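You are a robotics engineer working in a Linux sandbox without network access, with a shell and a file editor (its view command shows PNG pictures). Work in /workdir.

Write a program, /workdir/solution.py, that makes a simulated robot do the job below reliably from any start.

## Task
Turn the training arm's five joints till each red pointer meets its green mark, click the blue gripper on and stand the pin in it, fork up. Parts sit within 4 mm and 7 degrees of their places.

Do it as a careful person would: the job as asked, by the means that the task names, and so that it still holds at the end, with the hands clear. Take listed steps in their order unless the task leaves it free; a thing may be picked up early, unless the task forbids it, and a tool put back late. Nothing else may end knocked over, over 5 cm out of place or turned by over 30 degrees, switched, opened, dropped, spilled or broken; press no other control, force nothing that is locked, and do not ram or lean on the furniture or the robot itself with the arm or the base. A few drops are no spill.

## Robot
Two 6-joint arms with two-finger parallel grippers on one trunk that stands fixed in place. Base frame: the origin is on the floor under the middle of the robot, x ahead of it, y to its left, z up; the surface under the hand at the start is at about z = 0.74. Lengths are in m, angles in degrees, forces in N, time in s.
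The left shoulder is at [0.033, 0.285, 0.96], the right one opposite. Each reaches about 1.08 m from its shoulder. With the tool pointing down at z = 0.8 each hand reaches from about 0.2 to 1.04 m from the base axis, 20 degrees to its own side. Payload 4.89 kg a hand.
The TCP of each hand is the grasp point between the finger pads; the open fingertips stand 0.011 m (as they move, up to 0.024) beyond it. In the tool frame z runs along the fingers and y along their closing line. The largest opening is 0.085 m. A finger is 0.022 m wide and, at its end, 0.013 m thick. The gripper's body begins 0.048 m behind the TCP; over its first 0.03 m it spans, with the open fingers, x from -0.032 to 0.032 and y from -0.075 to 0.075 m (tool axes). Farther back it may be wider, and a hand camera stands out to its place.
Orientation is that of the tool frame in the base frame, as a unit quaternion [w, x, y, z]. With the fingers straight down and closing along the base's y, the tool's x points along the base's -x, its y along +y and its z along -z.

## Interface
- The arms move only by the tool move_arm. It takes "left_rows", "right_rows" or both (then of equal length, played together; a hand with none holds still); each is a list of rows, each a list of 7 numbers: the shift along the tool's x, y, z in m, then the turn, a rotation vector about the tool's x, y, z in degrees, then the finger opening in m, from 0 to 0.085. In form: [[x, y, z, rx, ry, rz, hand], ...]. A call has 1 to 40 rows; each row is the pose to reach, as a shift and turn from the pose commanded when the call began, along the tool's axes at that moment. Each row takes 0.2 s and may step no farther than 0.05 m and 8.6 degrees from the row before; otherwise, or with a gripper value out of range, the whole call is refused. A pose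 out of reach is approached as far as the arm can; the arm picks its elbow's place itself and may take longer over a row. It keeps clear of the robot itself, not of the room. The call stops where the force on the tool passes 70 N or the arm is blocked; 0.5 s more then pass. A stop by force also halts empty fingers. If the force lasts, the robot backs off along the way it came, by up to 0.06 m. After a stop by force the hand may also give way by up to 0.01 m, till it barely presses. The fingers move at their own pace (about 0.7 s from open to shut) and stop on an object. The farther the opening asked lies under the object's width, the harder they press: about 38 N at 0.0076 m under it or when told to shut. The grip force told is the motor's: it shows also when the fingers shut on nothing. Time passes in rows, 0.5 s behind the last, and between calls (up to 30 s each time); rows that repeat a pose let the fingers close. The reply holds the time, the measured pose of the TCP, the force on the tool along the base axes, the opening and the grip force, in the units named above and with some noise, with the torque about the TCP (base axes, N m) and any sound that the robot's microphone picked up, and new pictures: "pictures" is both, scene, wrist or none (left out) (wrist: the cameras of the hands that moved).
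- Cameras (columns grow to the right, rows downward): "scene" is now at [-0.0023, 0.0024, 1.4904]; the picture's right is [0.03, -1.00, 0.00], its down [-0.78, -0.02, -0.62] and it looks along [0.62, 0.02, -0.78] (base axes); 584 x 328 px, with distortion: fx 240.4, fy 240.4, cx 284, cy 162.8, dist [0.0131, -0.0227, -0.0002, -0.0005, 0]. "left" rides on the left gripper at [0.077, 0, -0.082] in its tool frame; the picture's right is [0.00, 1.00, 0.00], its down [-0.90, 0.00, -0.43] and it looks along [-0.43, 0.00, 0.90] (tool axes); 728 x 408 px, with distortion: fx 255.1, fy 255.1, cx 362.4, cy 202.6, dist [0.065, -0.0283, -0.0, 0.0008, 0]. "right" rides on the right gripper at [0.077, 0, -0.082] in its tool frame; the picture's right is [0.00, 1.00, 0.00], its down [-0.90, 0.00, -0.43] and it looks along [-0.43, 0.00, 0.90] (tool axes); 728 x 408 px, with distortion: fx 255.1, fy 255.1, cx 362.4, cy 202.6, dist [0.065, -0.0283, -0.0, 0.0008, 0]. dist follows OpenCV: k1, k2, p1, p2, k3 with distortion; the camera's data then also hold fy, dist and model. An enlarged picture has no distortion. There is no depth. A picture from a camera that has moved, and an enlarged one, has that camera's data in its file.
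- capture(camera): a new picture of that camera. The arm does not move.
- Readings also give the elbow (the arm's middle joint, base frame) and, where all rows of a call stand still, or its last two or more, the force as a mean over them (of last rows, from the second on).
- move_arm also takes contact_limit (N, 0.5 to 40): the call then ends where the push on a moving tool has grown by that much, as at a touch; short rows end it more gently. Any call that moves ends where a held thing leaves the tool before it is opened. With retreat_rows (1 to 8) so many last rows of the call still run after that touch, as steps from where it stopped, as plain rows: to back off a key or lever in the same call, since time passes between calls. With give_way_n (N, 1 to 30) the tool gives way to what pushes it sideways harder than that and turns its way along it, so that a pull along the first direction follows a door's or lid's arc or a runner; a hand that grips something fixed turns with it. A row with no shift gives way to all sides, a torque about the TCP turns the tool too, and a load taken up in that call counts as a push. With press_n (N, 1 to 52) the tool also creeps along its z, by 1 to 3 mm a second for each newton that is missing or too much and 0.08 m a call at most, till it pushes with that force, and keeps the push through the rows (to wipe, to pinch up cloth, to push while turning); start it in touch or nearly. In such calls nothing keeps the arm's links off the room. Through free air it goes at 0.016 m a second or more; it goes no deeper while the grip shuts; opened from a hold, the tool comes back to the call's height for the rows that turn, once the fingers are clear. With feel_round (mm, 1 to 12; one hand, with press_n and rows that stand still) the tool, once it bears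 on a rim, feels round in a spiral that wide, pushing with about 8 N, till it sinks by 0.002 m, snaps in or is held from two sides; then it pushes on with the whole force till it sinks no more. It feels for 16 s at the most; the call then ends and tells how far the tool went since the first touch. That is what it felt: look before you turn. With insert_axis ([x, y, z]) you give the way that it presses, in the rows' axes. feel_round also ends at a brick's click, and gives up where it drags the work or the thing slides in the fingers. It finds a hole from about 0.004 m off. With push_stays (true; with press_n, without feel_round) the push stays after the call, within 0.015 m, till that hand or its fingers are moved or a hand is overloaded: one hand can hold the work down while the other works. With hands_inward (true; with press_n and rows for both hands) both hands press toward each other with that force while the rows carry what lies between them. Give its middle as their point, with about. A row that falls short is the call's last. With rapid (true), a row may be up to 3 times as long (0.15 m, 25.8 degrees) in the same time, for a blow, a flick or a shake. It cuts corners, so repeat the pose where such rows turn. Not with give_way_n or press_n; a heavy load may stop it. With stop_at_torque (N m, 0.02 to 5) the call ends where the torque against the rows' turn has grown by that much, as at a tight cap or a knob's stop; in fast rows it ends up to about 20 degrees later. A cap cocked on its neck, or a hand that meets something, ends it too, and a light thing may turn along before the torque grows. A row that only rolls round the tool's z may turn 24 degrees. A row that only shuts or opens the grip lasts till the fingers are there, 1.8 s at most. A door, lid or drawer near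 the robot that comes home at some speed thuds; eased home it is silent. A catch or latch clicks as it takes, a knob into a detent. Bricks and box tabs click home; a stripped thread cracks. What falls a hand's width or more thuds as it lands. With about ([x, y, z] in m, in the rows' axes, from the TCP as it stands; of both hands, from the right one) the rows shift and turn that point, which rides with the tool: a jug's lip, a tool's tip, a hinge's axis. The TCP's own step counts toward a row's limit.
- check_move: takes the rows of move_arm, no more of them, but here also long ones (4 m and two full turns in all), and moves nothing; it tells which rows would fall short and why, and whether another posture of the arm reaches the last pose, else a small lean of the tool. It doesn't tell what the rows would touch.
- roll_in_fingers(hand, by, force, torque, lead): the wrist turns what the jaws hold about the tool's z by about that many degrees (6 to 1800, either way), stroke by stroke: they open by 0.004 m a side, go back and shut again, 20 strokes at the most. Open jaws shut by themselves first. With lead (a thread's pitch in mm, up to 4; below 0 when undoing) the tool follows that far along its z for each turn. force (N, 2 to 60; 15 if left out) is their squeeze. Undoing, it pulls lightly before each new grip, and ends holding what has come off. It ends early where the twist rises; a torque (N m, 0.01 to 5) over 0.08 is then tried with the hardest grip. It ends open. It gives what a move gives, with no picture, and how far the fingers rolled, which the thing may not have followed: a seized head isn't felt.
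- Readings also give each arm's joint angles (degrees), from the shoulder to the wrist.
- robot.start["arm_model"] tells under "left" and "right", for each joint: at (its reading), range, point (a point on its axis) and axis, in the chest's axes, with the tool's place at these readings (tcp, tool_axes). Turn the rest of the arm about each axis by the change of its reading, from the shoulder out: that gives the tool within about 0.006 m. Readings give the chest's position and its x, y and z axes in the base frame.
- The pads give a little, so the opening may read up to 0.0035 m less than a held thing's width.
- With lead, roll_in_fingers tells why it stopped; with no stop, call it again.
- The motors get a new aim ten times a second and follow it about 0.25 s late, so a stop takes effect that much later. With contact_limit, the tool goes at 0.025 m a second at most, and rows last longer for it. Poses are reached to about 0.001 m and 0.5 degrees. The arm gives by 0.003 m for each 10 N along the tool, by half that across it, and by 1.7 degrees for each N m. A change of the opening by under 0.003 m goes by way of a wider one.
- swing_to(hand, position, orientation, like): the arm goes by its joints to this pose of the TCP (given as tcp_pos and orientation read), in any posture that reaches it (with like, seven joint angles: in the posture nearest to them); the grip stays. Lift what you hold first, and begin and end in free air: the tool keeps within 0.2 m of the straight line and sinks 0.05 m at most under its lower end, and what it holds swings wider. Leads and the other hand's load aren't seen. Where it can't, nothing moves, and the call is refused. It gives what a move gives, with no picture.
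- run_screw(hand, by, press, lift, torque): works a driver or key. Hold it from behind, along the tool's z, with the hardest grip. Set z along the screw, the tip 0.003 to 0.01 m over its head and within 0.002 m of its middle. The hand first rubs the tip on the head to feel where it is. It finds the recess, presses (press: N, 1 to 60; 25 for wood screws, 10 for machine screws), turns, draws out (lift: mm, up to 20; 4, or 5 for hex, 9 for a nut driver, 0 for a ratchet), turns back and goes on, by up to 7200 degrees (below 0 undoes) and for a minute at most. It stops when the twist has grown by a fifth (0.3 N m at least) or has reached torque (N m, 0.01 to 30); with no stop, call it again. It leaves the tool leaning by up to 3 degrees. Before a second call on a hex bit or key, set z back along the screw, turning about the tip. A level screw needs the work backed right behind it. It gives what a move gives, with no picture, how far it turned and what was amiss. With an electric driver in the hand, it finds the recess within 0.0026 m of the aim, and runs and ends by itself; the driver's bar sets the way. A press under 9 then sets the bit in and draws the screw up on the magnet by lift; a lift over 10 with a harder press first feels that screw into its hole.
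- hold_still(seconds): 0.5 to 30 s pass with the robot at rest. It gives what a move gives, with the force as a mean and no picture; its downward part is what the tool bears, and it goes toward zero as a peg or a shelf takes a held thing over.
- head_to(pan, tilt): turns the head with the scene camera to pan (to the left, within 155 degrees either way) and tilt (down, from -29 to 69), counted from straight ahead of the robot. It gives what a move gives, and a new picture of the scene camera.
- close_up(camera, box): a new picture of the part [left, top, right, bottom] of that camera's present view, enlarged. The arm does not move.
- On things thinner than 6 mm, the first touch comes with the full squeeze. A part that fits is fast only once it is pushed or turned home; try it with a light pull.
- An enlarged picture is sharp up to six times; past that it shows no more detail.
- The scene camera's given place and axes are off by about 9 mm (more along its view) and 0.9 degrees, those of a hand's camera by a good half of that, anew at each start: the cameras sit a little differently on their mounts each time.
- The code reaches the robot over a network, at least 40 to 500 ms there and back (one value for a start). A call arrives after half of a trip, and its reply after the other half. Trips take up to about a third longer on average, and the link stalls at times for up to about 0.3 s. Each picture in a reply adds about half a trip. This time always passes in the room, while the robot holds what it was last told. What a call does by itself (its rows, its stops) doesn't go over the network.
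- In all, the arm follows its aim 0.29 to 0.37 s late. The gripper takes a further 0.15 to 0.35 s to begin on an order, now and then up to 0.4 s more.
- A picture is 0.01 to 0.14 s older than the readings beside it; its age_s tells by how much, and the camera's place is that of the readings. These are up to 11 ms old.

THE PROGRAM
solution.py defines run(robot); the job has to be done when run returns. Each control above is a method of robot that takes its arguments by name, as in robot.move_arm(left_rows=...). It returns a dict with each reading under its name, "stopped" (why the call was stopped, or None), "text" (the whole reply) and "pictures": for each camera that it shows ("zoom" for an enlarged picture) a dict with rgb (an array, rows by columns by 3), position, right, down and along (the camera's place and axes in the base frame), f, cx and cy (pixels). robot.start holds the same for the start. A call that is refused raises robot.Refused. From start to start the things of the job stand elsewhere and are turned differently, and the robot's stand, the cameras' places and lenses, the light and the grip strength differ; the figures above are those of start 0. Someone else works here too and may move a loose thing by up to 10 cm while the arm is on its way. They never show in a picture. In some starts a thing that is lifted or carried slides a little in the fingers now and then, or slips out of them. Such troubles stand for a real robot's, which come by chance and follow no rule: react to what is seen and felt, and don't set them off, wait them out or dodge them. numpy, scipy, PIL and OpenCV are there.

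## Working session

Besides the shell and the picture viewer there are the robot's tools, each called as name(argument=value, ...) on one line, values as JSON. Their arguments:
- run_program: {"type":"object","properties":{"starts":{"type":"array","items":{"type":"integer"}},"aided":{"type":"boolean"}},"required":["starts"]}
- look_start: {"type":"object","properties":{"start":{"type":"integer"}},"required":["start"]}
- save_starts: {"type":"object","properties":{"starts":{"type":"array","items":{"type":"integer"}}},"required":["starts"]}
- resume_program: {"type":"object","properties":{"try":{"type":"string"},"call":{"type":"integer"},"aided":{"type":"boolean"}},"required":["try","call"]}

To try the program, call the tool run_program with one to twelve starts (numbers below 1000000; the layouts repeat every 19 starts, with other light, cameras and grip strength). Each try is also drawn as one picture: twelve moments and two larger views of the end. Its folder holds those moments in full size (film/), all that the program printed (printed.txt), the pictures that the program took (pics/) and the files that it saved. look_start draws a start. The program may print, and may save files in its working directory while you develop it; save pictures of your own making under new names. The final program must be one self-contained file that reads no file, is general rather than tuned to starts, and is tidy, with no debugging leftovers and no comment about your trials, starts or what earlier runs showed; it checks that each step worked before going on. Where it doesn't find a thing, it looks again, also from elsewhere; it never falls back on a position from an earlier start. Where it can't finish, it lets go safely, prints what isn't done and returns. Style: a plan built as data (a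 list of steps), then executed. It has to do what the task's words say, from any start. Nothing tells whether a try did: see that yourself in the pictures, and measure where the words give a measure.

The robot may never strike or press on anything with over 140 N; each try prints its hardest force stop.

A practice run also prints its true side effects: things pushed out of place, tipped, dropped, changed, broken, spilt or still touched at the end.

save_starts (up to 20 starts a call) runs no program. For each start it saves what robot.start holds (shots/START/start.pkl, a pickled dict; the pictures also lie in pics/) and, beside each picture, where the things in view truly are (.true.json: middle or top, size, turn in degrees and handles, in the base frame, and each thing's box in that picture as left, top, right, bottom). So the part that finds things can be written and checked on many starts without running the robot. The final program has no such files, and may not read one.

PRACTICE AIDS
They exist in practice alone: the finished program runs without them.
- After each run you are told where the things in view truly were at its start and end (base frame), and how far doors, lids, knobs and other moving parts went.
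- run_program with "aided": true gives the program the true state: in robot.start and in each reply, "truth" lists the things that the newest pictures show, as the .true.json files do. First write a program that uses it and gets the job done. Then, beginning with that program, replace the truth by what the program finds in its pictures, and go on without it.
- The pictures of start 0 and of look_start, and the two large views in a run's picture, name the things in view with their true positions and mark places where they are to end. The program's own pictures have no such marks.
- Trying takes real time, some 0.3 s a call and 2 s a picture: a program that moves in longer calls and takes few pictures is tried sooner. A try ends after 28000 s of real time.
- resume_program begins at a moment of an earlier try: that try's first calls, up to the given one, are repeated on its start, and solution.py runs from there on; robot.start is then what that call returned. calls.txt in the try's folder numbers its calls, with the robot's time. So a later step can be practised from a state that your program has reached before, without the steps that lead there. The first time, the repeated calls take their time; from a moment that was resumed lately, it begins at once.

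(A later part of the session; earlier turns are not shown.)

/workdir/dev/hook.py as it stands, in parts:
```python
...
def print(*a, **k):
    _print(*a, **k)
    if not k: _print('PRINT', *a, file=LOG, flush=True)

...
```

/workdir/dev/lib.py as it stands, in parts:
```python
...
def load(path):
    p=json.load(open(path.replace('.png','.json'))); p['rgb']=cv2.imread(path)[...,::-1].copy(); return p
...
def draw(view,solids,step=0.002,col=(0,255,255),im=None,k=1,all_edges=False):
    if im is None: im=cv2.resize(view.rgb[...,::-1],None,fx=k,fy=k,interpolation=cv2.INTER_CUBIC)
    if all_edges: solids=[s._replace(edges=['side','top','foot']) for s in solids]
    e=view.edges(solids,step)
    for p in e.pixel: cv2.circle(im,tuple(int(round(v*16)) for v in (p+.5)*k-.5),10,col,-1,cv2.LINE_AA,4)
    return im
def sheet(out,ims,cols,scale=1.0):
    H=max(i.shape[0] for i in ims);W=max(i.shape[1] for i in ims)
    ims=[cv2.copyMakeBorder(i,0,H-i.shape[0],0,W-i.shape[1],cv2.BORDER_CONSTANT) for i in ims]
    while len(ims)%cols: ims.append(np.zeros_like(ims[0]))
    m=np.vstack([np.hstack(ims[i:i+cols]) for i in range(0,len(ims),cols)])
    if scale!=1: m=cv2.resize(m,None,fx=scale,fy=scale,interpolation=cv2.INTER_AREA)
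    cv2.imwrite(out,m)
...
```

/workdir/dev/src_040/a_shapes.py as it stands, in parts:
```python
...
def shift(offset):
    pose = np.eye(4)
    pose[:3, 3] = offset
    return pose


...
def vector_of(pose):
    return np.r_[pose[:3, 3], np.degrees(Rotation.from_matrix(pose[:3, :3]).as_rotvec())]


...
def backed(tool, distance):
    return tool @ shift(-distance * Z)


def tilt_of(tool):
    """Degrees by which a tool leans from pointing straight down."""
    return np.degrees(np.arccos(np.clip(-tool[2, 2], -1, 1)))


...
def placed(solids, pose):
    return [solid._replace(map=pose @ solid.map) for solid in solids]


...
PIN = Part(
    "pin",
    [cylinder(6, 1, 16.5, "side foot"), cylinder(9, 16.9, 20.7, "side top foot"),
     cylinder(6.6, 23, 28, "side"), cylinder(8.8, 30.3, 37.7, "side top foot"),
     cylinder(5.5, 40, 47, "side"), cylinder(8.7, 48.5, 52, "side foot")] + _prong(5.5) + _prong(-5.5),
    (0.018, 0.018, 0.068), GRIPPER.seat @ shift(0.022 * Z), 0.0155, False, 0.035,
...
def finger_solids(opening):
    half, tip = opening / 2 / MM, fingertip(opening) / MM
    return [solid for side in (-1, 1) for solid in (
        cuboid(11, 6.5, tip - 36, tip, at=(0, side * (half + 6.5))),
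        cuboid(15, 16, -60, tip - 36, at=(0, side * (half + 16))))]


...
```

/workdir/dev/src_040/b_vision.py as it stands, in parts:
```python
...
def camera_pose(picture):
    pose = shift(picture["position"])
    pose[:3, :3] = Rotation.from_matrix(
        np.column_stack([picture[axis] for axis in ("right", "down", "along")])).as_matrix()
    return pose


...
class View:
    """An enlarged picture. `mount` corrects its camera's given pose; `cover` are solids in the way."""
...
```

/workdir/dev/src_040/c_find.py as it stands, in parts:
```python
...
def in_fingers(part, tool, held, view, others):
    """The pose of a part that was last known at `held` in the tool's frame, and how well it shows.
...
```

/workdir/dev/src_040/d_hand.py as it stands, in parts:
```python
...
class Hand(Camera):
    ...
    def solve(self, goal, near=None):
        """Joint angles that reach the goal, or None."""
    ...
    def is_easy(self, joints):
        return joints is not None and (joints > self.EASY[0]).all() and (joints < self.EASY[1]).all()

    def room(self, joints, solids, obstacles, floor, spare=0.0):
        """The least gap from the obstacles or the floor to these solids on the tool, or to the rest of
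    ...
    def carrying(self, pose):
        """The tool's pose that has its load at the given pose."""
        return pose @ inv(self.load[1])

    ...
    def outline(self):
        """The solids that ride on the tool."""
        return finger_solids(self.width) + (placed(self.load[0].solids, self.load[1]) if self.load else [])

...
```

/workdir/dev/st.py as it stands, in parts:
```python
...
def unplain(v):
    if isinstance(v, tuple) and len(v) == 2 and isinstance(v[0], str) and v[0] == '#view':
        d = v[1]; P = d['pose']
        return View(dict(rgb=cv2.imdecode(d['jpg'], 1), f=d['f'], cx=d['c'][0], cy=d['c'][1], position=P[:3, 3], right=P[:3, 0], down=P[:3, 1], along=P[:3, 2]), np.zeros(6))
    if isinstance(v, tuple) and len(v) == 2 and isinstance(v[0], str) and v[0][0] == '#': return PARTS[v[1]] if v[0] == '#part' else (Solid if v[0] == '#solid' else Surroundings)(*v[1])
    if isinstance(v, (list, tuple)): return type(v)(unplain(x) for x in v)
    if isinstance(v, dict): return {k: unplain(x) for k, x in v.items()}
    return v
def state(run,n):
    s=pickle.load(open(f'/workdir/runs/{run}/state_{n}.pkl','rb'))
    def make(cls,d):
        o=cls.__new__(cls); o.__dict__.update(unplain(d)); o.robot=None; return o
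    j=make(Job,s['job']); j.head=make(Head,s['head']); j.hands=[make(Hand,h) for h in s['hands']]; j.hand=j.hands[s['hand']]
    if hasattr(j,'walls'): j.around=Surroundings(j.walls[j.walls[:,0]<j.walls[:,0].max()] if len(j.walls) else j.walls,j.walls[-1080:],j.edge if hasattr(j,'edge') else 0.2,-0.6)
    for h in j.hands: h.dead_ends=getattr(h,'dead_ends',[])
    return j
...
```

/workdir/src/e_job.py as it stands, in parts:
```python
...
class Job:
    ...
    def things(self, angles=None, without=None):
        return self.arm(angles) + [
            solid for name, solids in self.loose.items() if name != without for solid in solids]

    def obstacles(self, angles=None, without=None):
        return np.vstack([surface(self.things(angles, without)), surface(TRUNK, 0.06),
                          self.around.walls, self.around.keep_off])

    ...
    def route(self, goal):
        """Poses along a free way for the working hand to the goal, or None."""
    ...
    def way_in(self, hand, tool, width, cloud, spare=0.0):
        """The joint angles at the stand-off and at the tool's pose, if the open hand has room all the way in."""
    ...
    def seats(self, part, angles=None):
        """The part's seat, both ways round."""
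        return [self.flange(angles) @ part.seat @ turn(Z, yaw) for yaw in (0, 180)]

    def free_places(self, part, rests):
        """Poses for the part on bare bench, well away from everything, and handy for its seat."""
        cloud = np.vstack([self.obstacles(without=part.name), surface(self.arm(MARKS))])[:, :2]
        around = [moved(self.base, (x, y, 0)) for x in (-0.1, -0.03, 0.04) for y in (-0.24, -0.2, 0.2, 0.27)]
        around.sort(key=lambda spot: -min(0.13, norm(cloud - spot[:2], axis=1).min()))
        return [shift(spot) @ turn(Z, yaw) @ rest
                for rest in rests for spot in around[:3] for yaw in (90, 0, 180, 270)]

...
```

```bash
cd /workdir/runs/041_start127 && grep -n "stand the pin" log.txt | head -3; awk '/== .* stand the pin/{f=1} f' log.txt | cut -c1-260 | head -120
```

```text
87:== 19 stand the pin in the gripper t 542.4 cpu 105 call 271
101:PRINT While trying to stand the pin in the gripper: the pin slipped out of the fingers.
107:== 21 stand the pin in the gripper t 623.6 cpu 120 call 310
== 19 stand the pin in the gripper t 542.4 cpu 105 call 271
match 3 15 [570.9  -54.82 739.52   0.     0.   132.94] 0.04 25
match 3 15 [442.31 218.78 739.52   0.     0.   102.8 ] 0.93 26
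match 12 15 [442.38 218.67 743.52   0.     0.   129.36] 0.61 27
FOUND pin [442.4 218.7 777.5] axis [0. 0. 1.] true None t 552.3
match 12 1 [441.64 218.68 743.52   0.     0.   127.18] 0.83 28
match 12 15 [441.64 218.69 743.52   0.     0.   127.13] 0.83 29
again [441.6 218.7 777.5] axis [0. 0. 1.]
grip right tilt 0 w 0.018 0.0176 F [-0.2  1.1  1.5] [ 49.  46.  78. 124.  90.  12.]
route right 23 rows 11 high; top 0.29, to edge 0.14, length 0.46
   way 1 gaps [17, 17, 17, 16, 19, 30, 33, 32, 32, 32, 37, 40, 40, 40, 40, 40, 40, 40, 38, 37, 37, 23, 21]
   STOPPED stopped in row 37 (right hand): the held thing left the tool; the commanded pose is now the measured one [-0.9 -1.4  0.2]
   heard ['heard: thud']
   SHORT right 50 [ 435.11  -16.71 1046.77   -1.15  179.99    0.54] [500.3   47.9  987.3   -1.62 179.76   0.54] [ 34.7  21.6  87.2 109.1  89.9  33.7] t: 610.4 | left_tcp_pos: [0.3583, 0.5487, 1.1705] | left_orientation: [0.0, 0.0, 1.0, 0.0] | left_contact_forc
PRINT While trying to stand the pin in the gripper: the pin slipped out of the fingers.
   RECOVER 0
== 20 read the joints t 615.8 cpu 118 call 303
near seat blue gripper [-0.2   0.9  -0.32  1.    0.29 -0.03]
near seat blue gripper [-0.2   0.9  -0.32  1.    0.29 -0.03]
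angles [ 0.04 -0.12  0.03 -0.18  0.88] offset 0.7 support [0.72 0.53 0.62 0.74 0.62 0.86] 1 30 31
== 21 stand the pin in the gripper t 623.6 cpu 120 call 310
match 3 15 [538.17 -11.81 739.52   0.     0.    21.15] 0.27 32
match 3 15 [442.34 218.67 739.52   0.     0.   102.79] 0.94 33
match 12 15 [441.81 215.26 743.52   0.     0.   168.61] 0.10 34
match 12 15 [446.67 191.44 743.52   0.     0.   167.28] 0.08 35
match 12 15 [431.14 248.57 743.52   0.     0.    59.51] 0.12 36
changes [[0.18, -0.49], [0.24, -0.5], [0.54, 0.02], [0.18, -0.56], [0.44, 0.2]]
match 12 30 [533.13  16.33 739.52   0.     0.   -81.9 ] 0.46 37
match 12 60 [540.64  35.03 748.52  89.95  -3.42  -3.42] 0.31 38
match 12 30 [536.48  21.94 739.52   0.     0.   105.68] 0.35 39
match 12 60 [ 530.94   12.31  748.52 -117.44   -4.59 -115.46] 0.76 40
FOUND pin [564.1  20.  748.5] axis [0.97 0.23 0.  ] true None t 681.1
   missed left 0 2 [-48. -26. 106.  79.  90. -48.] [  66.   54.   78.  154.  130. -122.] : row 13, 14 (row 13: the arm would meet the other arm; short by 0.08 m and 8.0 degrees; no clear posture reaches the last p
   missed left 0 2 [-48. -26. 106.  79.  90. -48.] [  70.   62.   77.  170.  144. -126.] : row 12, 13, 14 (row 12: the arm would meet the other arm; short by 0.016 m and 2.0 degrees; no clear posture reaches the l
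   missed left 0 2 [-48. -26. 106.  79.  90. -48.] [  63.   50.   76.  140.  116. -120.] : row 13, 14 (row 13: the arm would meet the other arm; short by 0.013 m and 1.0 degrees; another posture of the arm reaches
   missed left 0 2 [-48. -26. 106.  79.  90. -48.] [ 63.  50.  76. 140. 116.  60.] : row 13, 14 (row 13: the arm would meet the other arm; short by 0.01 m and 0.0 degrees; another posture of the arm reaches 
calibrated left [555.09 -59.54 739.51   0.     0.     0.39] [-0.39 -0.09  0.34 -0.35  0.64] [ -2.24  -1.79 -10.01  -0.26   0.63  -0.19]
match 12 1 [ 530.82   11.95  748.52 -116.98   -5.62 -114.86] 0.80 41
match 12 15 [ 530.82   11.95  748.52 -116.98   -5.62 -114.86] 0.80 42
again [563.8  20.7 748.9] axis [ 0.97  0.23 -0.01]
grip left tilt 30 w 0.068 0.0676 F [-1.3  1.4  0.4] [ 16.  38. 115. 168.  64. -57.]
route left 22 rows 0 high; top 0.05, to edge 0.28, length 0.26
   way 2 gaps [17, 21, 24, 23, 22, 21, 21, 21, 21, 21, 22, 23, 25, 26, 29, 32, 36, 39, 39, 34, 29, 29]
sight held [-0.38 -0.23  0.53 -0.08  0.44 -1.12] support 0.81 w 0.0676 43
   STOPPED stopped in row 13 (left hand): the force on the tool changed by as much as was asked; the commanded pose now lies on the row's line, as far along as t [ 0.  -0.8 -0.3]
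   SHORT left 14 [591.32 140.24 761.85  -0.1  150.86  -0.71] [590.   138.6  765.6    0.   150.82  -0.31] [ 18.6  37.3 122.7 187.9  98.7  16.5] t: 1010.2 | left_tcp_pos: [0.59, 0.1386, 0.7656] | left_orientation: [0.252, 0.0, 0.968, -0.002] | left_contact_force
SET ASIDE
== 22 stand the pin in the gripper t 1014.4 cpu 355 call 456
match 3 15 [527.93 -30.76 739.51   0.     0.    24.3 ] 0.23 44
match 3 15 [442.35 218.67 739.51   0.     0.   102.79] 0.95 45
match 12 15 [441.86 215.36 743.51   0.     0.    35.6 ] 0.09 46
match 12 15 [446.71 191.45 743.51   0.     0.   167.24] 0.09 47
match 12 15 [431.2  248.6  743.51   0.     0.    59.28] 0.11 48
changes [[0.59, 0.13], [0.44, 0.63], [0.2, 0.47], [0.22, 0.48], [0.39, 0.56]]
match 12 30 [ 593.82  112.35  739.51   -0.     -0.   -108.  ] 0.17 49
match 12 60 [594.71 104.46 748.47 -71.64 -65.9  -67.  ] 0.70 50
FOUND pin [595.2 138.5 748.5] axis [0.01 1.   0.  ] true None t 1059.2
match 12 1 [593.03 104.8  748.47 -71.72 -67.13 -70.59] 0.63 51
match 12 15 [593.03 104.81 748.47 -71.72 -67.12 -70.59] 0.62 52
again [594.8 138.5 749.3] axis [ 0.04  1.   -0.03]
match 12 1 [594.06 104.83 750.13 -73.05 -66.52 -65.87] 0.76 53
match 12 15 [594.06 104.83 750.13 -73.07 -66.46 -65.8 ] 0.76 54
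again [594.7 138.5 749.3] axis [ 0.01  1.   -0.02]
grip right tilt 16 w 0.018 0.0172 F [-0.2  0.5  0.9] [ 41.  59.  54. 103. 102. 132.]
PRINT While trying to stand the pin in the gripper: there is no room to bring the pin where it should go.
   RECOVER 1
== 23 stand the pin in the gripper t 1131.6 cpu 386 call 507
PRINT While trying to stand the pin in the gripper: there is no room to bring the pin where it should go.
   RECOVER 2
== 24 stand the pin in the gripper t 1134.0 cpu 386 call 508
PRINT While trying to stand the pin in the gripper: there is no room to bring the pin where it should go.
   RECOVER 3
== 25 stand the pin in the gripper t 1136.8 cpu 386 call 509
PRINT While trying to stand the pin in the gripper: there is no room to bring the pin where it should go.
   RECOVER 4
== 26 stand the pin in the gripper t 1139.2 cpu 386 call 510
PRINT While trying to stand the pin in the gripper: there is no room to bring the pin where it should go.
   RECOVER 5
== 27 stand the pin in the gripper t 1141.7 cpu 386 call 511
PRINT While trying to stand the pin in the gripper: there is no room to bring the pin where it should go.
   RECOVER 6
== 28 stand the pin in the gripper t 1144.1 cpu 387 call 512
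PRINT While trying to stand the pin in the gripper: there is no room to bring the pin where it should go.
   RECOVER 7
== 29 stand the pin in the gripper t 1146.8 cpu 387 call 513
PRINT While trying to stand the pin in the gripper: there is no room to bring the pin where it should go.
   RECOVER 8
== 30 stand the pin in the gripper t 1149.2 cpu 387 call 514
PRINT While trying to stand the pin in the gripper: there is no room to bring the pin where it should go.
   RECOVER 9
PRINT While clearing the hands: there is no room to bring the pin where it should go.
route right 38 rows 35 high; top 0.41, to edge 0.07, length 1.01
   way 3 gaps [40, 40, 40, 40, 40, 40, 40, 40, 40, 40, 40, 40, 40, 40, 40, 40, 40, 40, 40, 40, 40, 40, 40, 40, 40, 40, 40, 40, 40, 40, 40, 40, 40, 40, 40, 40, 40, 40]
   STOPPED stopped in row 33 (right hand): the held thing left the tool; the commanded pose is now the measured one [-0.3  0.4  0.1]
   heard ['heard: thud']
   SHORT right 94 [ 360. -550. 1170.    0.  180.    0.] [ 509.7  -403.6  1084.7   -25.04 -175.81    1.95] [-14.3  -6.4 104.   95.4  91.6   1.8] t: 1194.4 | left_tcp_pos: [0.3578, 0.5529, 1.1662] | left_orientation: [0.0, 0.001, 1.0, -0.002] | left_contact_forc
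PRINT While clearing the hands: the pin slipped out of the fingers.
PRINT Not done: stand the pin in the gripper; take the hands clear.
```

View /workdir/runs/041_start127/film.png

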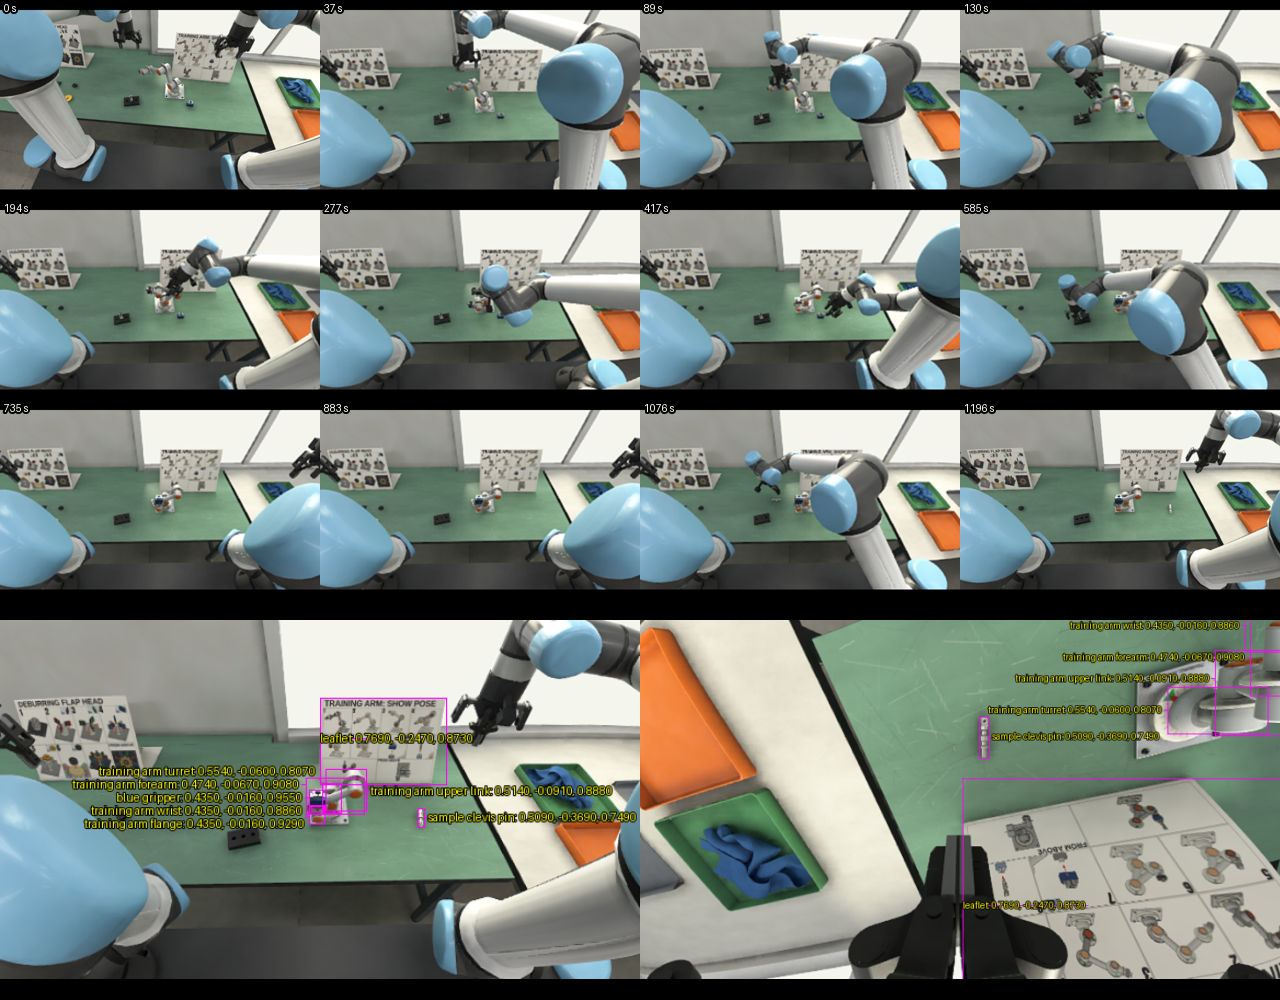

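```bash
cd /workdir && export OMP_NUM_THREADS=1 && cat > /tmp/t.py <<'E'
exec(open('/workdir/dev/st.py').read())
j=state('041_start127',23); h=j.hand; part=h.load[0]
print('joints',h.joints,'width',h.width,'dead',len(h.dead_ends), 'held', vector_of(h.load[1]).round(3))
cloud=j.obstacles()
among=h.outline(),cloud,j.table
start=h.solve(h.aim,h.joints); print('start',start,h.room(start,*among))
def test(name,targets,height):
    for t in targets:
        tool=h.carrying(t); q=h.solve(tool)
        w=j.way_in(h,tool,h.width,cloud)
        g=shift(height*Z)@tool; e=h.solve(g)
        print(name,t[:3,3].round(2),'tilt %.0f'%tilt_of(tool),None if q is None else q.round(),'easy',h.is_easy(q),'way_in',bool(w),'room',None if e is None else round(h.room(e,*among),4), 'route', w and bool(j.route(g)))
test('seat',j.seats(part),part.depth+0.02)
test('free',j.free_places(part,part.rests[:2]),0.03)
print(j.loose.keys())
E
python3 /tmp/t.py; sed -n 256,295p src/a_shapes.py; sed -n 195,235p src/a_shapes.py
```

```text
joints [ 40.6  57.3  53.5  99.9 102.  132.1] width 0.0172 dead 0 held [ -0.038  -0.      0.031   6.769 104.836   5.194]
start [ 40.572  57.197  54.156 100.436 102.222 131.998] 0.02682835896754765
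seat [ 0.44 -0.02  0.96] tilt 75 [  3.  15. 141. 190.  18. 125.] easy False way_in False room 0.0212 route None
seat [ 0.44 -0.02  0.96] tilt 75 [ 48.  53.  44.  26. 123. -10.] easy True way_in False room 0.0212 route None
free [ 0.46 -0.3   0.74] tilt 75 [ 27.  44. 103.  82. 143. -20.] easy True way_in False room -0.0595 route None
free [ 0.46 -0.3   0.74] tilt 75 [-4. 52. 83. 60. 87.  1.] easy True way_in False room -0.0567 route None
free [ 0.46 -0.3   0.74] tilt 75 None easy False way_in False room None route None
free [ 0.46 -0.3   0.74] tilt 75 [-40.  33. 134. 103.  36.  22.] easy True way_in False room 0.0279 route None
free [ 0.53 -0.3   0.74] tilt 75 [ 24.  48.  93.  79. 145. -23.] easy True way_in False room -0.0504 route None
free [ 0.53 -0.3   0.74] tilt 75 [-4. 60. 66. 51. 86.  1.] easy True way_in False room -0.0586 route None
free [ 0.53 -0.3   0.74] tilt 75 None easy False way_in False room None route None
free [ 0.53 -0.3   0.74] tilt 75 [-34.  36. 124. 101.  30.  27.] easy True way_in False room 0.0275 route None
free [0.6  0.14 0.74] tilt 75 None easy False way_in False room None route None
free [0.6  0.14 0.74] tilt 75 None easy False way_in False room None route None
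free [0.6  0.14 0.74] tilt 75 [  53.   71.   79.  212.  147. -156.] easy True way_in False room -0.0282 route None
free [0.6  0.14 0.74] tilt 75 [ 18.  66.  94. 219.  30. 152.] easy True way_in False room -0.0506 route None
free [ 0.46 -0.33  0.75] tilt 97 None easy False way_in False room None route None
free [ 0.42 -0.3   0.75] tilt 97 [ 26.  65.  81.  45. 139. -80.] easy True way_in False room -0.0597 route None
free [ 0.49 -0.3   0.75] tilt 97 [ -45.   55.  126.   76.   31. -100.] easy True way_in False room -0.0562 route None
free [ 0.46 -0.27  0.75] tilt 97 [ -8.  69.  72.  43.  83. -89.] easy True way_in False room -0.0562 route None
free [ 0.53 -0.33  0.75] tilt 97 None easy False way_in False room None route None
free [ 0.49 -0.3   0.75] tilt 97 [ 23.  70.  68.  37. 141. -79.] easy True way_in False room -0.0591 route None
free [ 0.56 -0.3   0.75] tilt 97 [ -37.   56.  114.   62.   23. -105.] easy False way_in False room -0.0562 route None
free [ 0.53 -0.27  0.75] tilt 97 [ -7.  76.  53.  32.  82. -89.] easy True way_in False room -0.0562 route None
free [0.6  0.11 0.75] tilt 97 [ 55. 101.  29. 240. 159.  73.] easy False way_in False room -0.1665 route None
free [0.56 0.14 0.75] tilt 97 None easy False way_in False room None route None
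free [0.63 0.14 0.75] tilt 97 [ 20.  87.  73. 262.  36. 102.] easy False way_in False room -0.1709 route None
free [0.6  0.17 0.75] tilt 97 None easy False way_in False room None route None
dict_keys(['block'])
    for yaw, lean, bite in product((0, 90, 180, 270), grip.leans, grip.bites):
        width = grip.widths[1 - yaw // 90 % 2]
        if width:
            height = grip.pinch + np.abs(turn(Y, lean)[2, [2, 0]]) @ (bite, 0.011)
            tool = shift(height * Z) @ turn(Z, yaw + twist) @ turn(Y, lean) @ DOWN
            yield Grasp(backed(tool, fingertip(width) - bite), width, 400 * width - 3000 * bite)


def is_lying(pose):
    return abs(pose[2, 2]) < 0.5


def roll_of(pose):
    """By how many degrees a lying thing has rolled from having one of its sides up."""
    return (np.degrees(np.arctan2(pose[2, 1], pose[2, 0])) + 45) % 90 - 45 if is_lying(pose) else 0.0


def is_upright(pose):
    return pose[2, 2] > 0.99


def footprint(part, pose):
    """A frame under the middle of the part as it lies, in the part's own frame, and the part's size along it."""
    middle = shift(part.size[2] / 2 * Z) @ turn(Z, roll_of(pose))
    upward = (pose @ middle)[2, :3]
    order = np.roll(range(3), 2 - np.abs(upward).argmax())
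    axes, size = np.eye(4), np.array(part.size)[order]
    axes[:3, :3] = np.eye(3)[:, order] * np.sign(upward[order[2]]) ** np.array([1, 0, 1])
    return middle @ axes @ shift(-size[2] / 2 * Z), size


def part_grasps(part, pose):
    """The part's usual grasps, and makeshift ones across whatever sides of it stand upright."""
    yield from grasps(part.grip, roll_of(pose))
    frame, size = footprint(part, pose)
    for grasp, share in product(grasps(Grip(size.tolist()[:2], 0.003, range(-60, 61, 15), (0.008,))), (0, -0.3, 0.3)):
        aside = np.cross(grasp.tool[:3, 1], Z) * size * share
        yield Grasp(frame @ shift(aside) @ grasp.tool, grasp.width, grasp.doubt + 60 + 50 * abs(share))




GRIPPER = Part(
    "blue gripper",
    [cuboid(20.9, 12.4, 0, 21.8, "outline", bevel=1.3), cuboid(12.25, 10.3, 21.8, 37.3, "side top"),
     cuboid(3.3, 5.8, 21.8, 27.6, "side top", (15.5, 0)),
     cuboid(3.3, 5.8, 21.8, 27.6, "side top", (-15.5, 0)), cylinder(7.8, 37.3, 37.32, "top")],
    (0.0418, 0.0248, 0.0373), shift(0.058 * Z) @ turn(Z, 90), 0.009, True, 0.01,
    Grip((0.042, 0.025), 0.005, range(-180, 180, 15), (0.014, 0.008, 0.002)),
    [np.eye(4), pose_of([0, 0.015, 0.0122, 90, 0, 0]), pose_of([-0.015, 0, 0.0207, 0, 90, 0]),
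     pose_of([0, 0, 0.0373, 180, 0, 0])])
PIN = Part(
    "pin",
    [cylinder(6, 1, 16.5, "side foot"), cylinder(9, 16.9, 20.7, "side top foot"),
     cylinder(6.6, 23, 28, "side"), cylinder(8.8, 30.3, 37.7, "side top foot"),
     cylinder(5.5, 40, 47, "side"), cylinder(8.7, 48.5, 52, "side foot")] + _prong(5.5) + _prong(-5.5),
    (0.018, 0.018, 0.068), GRIPPER.seat @ shift(0.022 * Z), 0.0155, False, 0.035,
    Grip((0.018, 0.018), 0.028, range(-90, 91, 15), (0.014, 0.006, 0.003, 0.001)),
    [np.eye(4), pose_of([-0.034, 0, 0.009, 0, 90, 0]) @ turn(Z, 90)])

# Where the training arm is gripped: a link, a frame on that, and the grip in that frame.
Handle = namedtuple("Handle", "link frame grip")
FOREARM_GRIP = Grip((0.024, 0), 0.052, np.r_[-120:-59:7.5, 60:121:7.5], (0.014, 0.009))
FOREARM = [Handle(3, np.eye(4), FOREARM_GRIP),
           Handle(3, shift(0.01 * Z) @ turn(Z, 40), FOREARM_GRIP),
           Handle(4, turn(Y, 90), Grip((0, 0.034), -0.01, range(-75, 76, 15), (0.012,)))]
FLANGE = [Handle(5, np.eye(4), Grip((0.021, 0.034), 0.042, range(-90, 91, 15), (0.014,)))]
CAPPED_FLANGE = [Handle(5, GRIPPER.seat, GRIPPER.grip)]
STROKES = (65, 65, 65, 65, 100)   # the most that each joint is turned with one grip

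HOLES = (0, -30, 30)
HOLE_FLOOR = 0.004
BLOCK = [cuboid(49.9, 30, 0, 18, "side top")] + [
    cylinder(6.5, 18, 18.02, "top", (x, 0)) for x in HOLES[1:]]


def fingertip(opening):
    """How far the fingertips stand beyond the TCP."""
    return 0.011 + 0.013 * np.sqrt(max(0.0, 1 - (opening / 0.085) ** 2))
```

```bash
cd /workdir && export OMP_NUM_THREADS=1 && ls runs/040_start130/pics | tail -14 | tr '\n' ' '; cat > /tmp/t.py <<'E'
exec(open('/workdir/dev/st.py').read())
j=state('041_start127',23); h=j.hand; part=h.load[0]; cloud=j.obstacles()
tool=h.carrying(j.seats(part)[1]); q=None
for back in np.linspace(0,0.06,4):
    q=h.solve(backed(tool,back),q); print(back,q.round(1),h.is_easy(q),h.room(q,finger_solids(h.width+0.016),cloud,j.table))
W=unplain(pickle.load(open('runs/041_start127/ways.pkl','rb')))[1]
print('held',vector_of(W['load'][1]).round(4))
print(np.array([p[:3,3] for p in W['way']])[-9:].round(3))
E
python3 /tmp/t.py; cat dev/lib.py | head -40
```

```text
306_zoom.json 306_zoom.png 316_zoom.json 316_zoom.png 333_zoom.json 333_zoom.png 340_zoom.json 340_zoom.png 347_zoom.json 347_zoom.png 377_zoom.json 377_zoom.png 378_zoom.json 378_zoom.png 0.0 [ 48.2  53.3  44.3  25.8 123.3 -10.2] True 0.0142555455793163
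0.02 [ 49.   56.9  36.7  21.6 122.5  -9.9] True 0.020769611784790608
0.04 [ 49.8  61.5  27.   16.4 121.8  -9.6] True 0.03556998272825332
0.06 [ 50.5  69.3  10.8   7.8 121.1  -9.4] False 0.04
held [   0.       0.       0.052 -127.279 -127.279    0.   ]
[[ 0.507  0.054  0.977]
 [ 0.493  0.041  1.005]
 [ 0.492  0.04   1.007]
 [ 0.492  0.04   1.007]
 [ 0.478  0.026  1.036]
 [ 0.47   0.019  1.052]
 [ 0.47   0.019  1.052]
 [ 0.446 -0.006  1.049]
 [ 0.435 -0.017  1.047]]
import glob,json,pickle,sys
exec(''.join(open(f).read() for f in sorted(glob.glob('/workdir/src/*.py'))))
def load(path):
    p=json.load(open(path.replace('.png','.json'))); p['rgb']=cv2.imread(path)[...,::-1].copy(); return p
def asview(rgb,f,c,given,mount=np.zeros(6)):
    return View(dict(rgb=rgb,f=f,cx=c[0]+.5,cy=c[1]+.5,position=given[:3,3],right=given[:3,0],down=given[:3,1],along=given[:3,2]),mount)
def draw(view,solids,step=0.002,col=(0,255,255),im=None,k=1,all_edges=False):
    if im is None: im=cv2.resize(view.rgb[...,::-1],None,fx=k,fy=k,interpolation=cv2.INTER_CUBIC)
    if all_edges: solids=[s._replace(edges=['side','top','foot']) for s in solids]
    e=view.edges(solids,step)
    for p in e.pixel: cv2.circle(im,tuple(int(round(v*16)) for v in (p+.5)*k-.5),10,col,-1,cv2.LINE_AA,4)
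    return im
def sheet(out,ims,cols,scale=1.0):
    H=max(i.shape[0] for i in ims);W=max(i.shape[1] for i in ims)
    ims=[cv2.copyMakeBorder(i,0,H-i.shape[0],0,W-i.shape[1],cv2.BORDER_CONSTANT) for i in ims]
    while len(ims)%cols: ims.append(np.zeros_like(ims[0]))
    m=np.vstack([np.hstack(ims[i:i+cols]) for i in range(0,len(ims),cols)])
    if scale!=1: m=cv2.resize(m,None,fx=scale,fy=scale,interpolation=cv2.INTER_AREA)
    cv2.imwrite(out,m)
def truth(start):
    out={}
    for c in('left','right','scene'):
        for k in json.load(open(f'/workdir/shots/{start%19}/pics/000_{c}.true.json'))['things']: out[k['name']]=k
    return out
class Fake:
    class Refused(Exception): pass
    def __init__(s,n): s.start=pickle.load(open(f'/workdir/shots/{n%19}/start.pkl','rb'))
BASES={0:(.655,-.01),9:(.655,-.01),1:(.555,-.06),13:(.555,-.06),16:(.555,-.06),2:(.605,-.11),3:(.555,-.11),12:(.555,-.11),18:(.555,-.11),4:(.805,-.16),8:(.805,-.16),5:(.455,-.11),6:(.455,-.11),7:(.505,-.06),11:(.505,-.06),17:(.505,-.06),10:(.505,-.11),14:(.605,-.01),15:(.555,-.16)}
def fakejob(n):
    j=Job(Fake(n)); j.base=shift((*BASES[n],0.7393)); t=truth(n)
    L=t.get('leaflet') or truth(4)['leaflet']
    P=shift((*L['centre'][:2],0.74))@turn(Z,L['yaw']+90)
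    x,y=BASES[n]; j.around=Surroundings(moved(P,[(-0.097,y,z) for y in np.arange(-.21,.21,.008) for z in np.arange(0,.3,.015)]),np.array(list(product(np.arange(x-.264,x+.42,.04),y-0.4-np.arange(.02,.3,.04),[0.81]))),x-0.264,y-0.4)
    return j,t
np.set_printoptions(precision=3,suppress=True,linewidth=200)
```

```bash
cd /workdir && export OMP_NUM_THREADS=1 && cat > /tmp/t.py <<'E'
exec(open('/workdir/dev/st.py').read())
j=state('041_start127',21); h=j.hands[0]
W=unplain(pickle.load(open('runs/041_start127/ways.pkl','rb')))[1]
held=W['load'][1]; ims=[]
for n in ('383','404'):
    p=load(f'runs/040_start127/pics/{n}_zoom.png'); tool=camera_pose(p)@inv(h.eye)
    v=View(p,h.mount,placed(finger_solids(0.0176),tool))
    ims.append(draw(v,placed(PIN.solids,tool@held)))
    for d in (0,0.01,0.015,0.02,0.025):
        t0=__import__('time').time()
        pose,share=in_fingers(PIN,tool,held@shift(-d*Z),v,j.things())
        print(n,d,(vector_of(inv(tool@held)@pose)*[1000,1000,1000,1,1,1]).round(1),round(share,2),round(__import__('time').time()-t0,1))
    ims.append(draw(v,placed(PIN.solids,pose)))
ims.append(cv2.imread('runs/040_start130/pics/333_zoom.png'))
sheet('/tmp/m.png',ims,2)
E
python3 /tmp/t.py
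```

```text
383 0 [ -0.6  -8.   -3.3 -10.2   0.9   9.2] 0.46 8.2
383 0.01 [ -0.4 -25.7 -16.4 -30.   -0.3  -0.7] 0.58 7.2
383 0.015 [ -0.2 -30.4 -21.8 -33.1  -0.1  -0.5] 0.78 5.4
383 0.02 [  0.5   3.8 -28.    1.4  -0.4   5.7] 0.68 1.8
383 0.025 [  0.7   3.4 -29.    1.6  -0.4   5.2] 0.68 2.1
404 0 [  0.2  -4.5 -11.7 -12.5  -0.8  -7.3] 0.53 6.3
404 0.01 [ -0.2  -9.7 -21.8 -14.2  -2.2 -18.3] 0.51 4.8
404 0.015 [  0.3   0.3 -15.1   0.   -0.  -13.7] 0.41 6.3
404 0.02 [  0.3  -0.2 -24.2  -1.6  -0.    8.2] 0.58 5.4
404 0.025 [ -0.6 -14.8 -30.4 -12.3   0.4   2.1] 0.66 1.7
```

View /tmp/m.png

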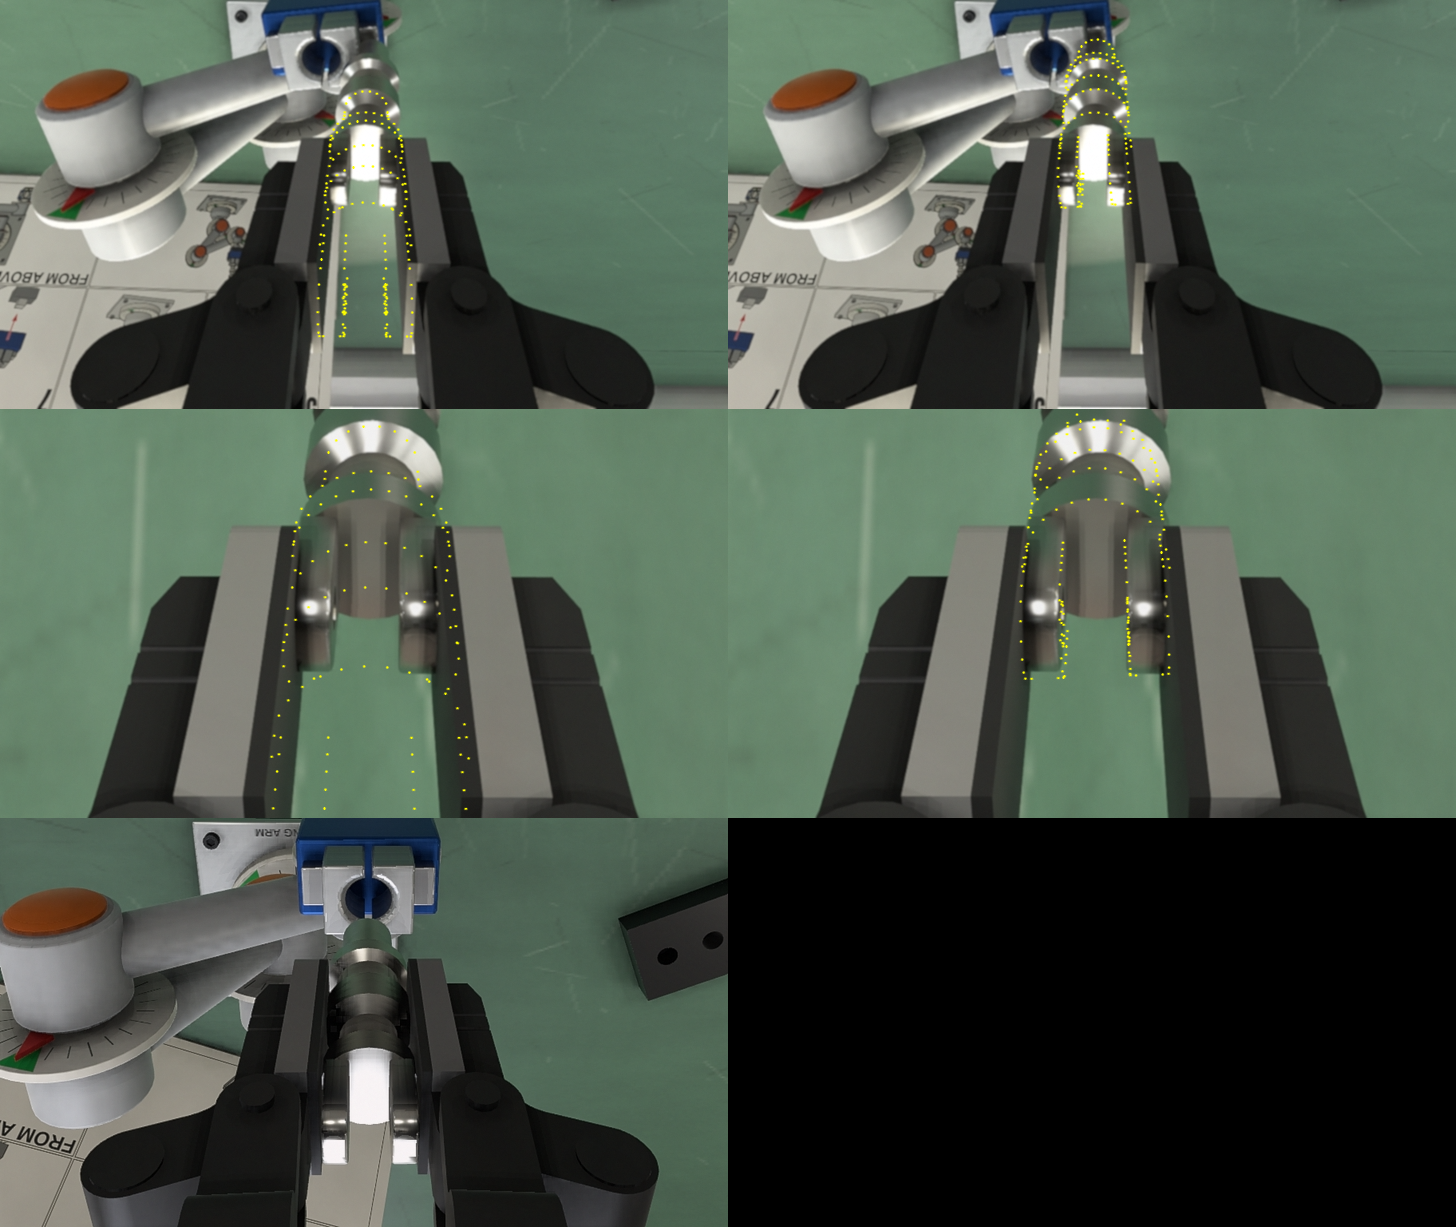

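```bash
cd /workdir && sed -n 172,194p src/a_shapes.py; cat dev/ed.py
```

```text
    poses = link_poses(base, angles)
    return [solid for k in links for solid in placed(LINKS[k], poses[k])]


# How a thing is gripped: its widths across x and y (0 where it is not), the height above which
# the fingertips stay, the leans of the tool from its z, and how far the tips reach past that axis.
Grip = namedtuple("Grip", "widths pinch leans bites")


@dataclass(eq=False)
class Part:
    name: str
    solids: list
    size: tuple        # of the box round it, which stands on its origin
    seat: np.ndarray   # its place on the flange
    depth: float       # how far it sinks into that
    clicks: bool
    strays: float      # about how far it rolls or tumbles from even a low fall
    grip: Grip
    rests: list        # the ways it can lie on a table, the usual one first

    def middle(self, pose):
        return moved(pose, self.size[2] / 2 * Z)
class Ed:
    def __init__(s,p): s.p='/workdir/'+p; s.s=open(s.p).read()
    def rep(s,a,b):
        assert s.s.count(a)==1,(s.s.count(a),a); s.s=s.s.replace(a,b); s.save()
    def between(s,a,b,new):
        assert s.s.count(a)==1,(s.s.count(a),a); i=s.s.index(a); j=s.s.index(b,i+1); s.s=s.s[:i]+new+s.s[j:]; s.save()
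    def save(s): open(s.p,'w').write(s.s)
```

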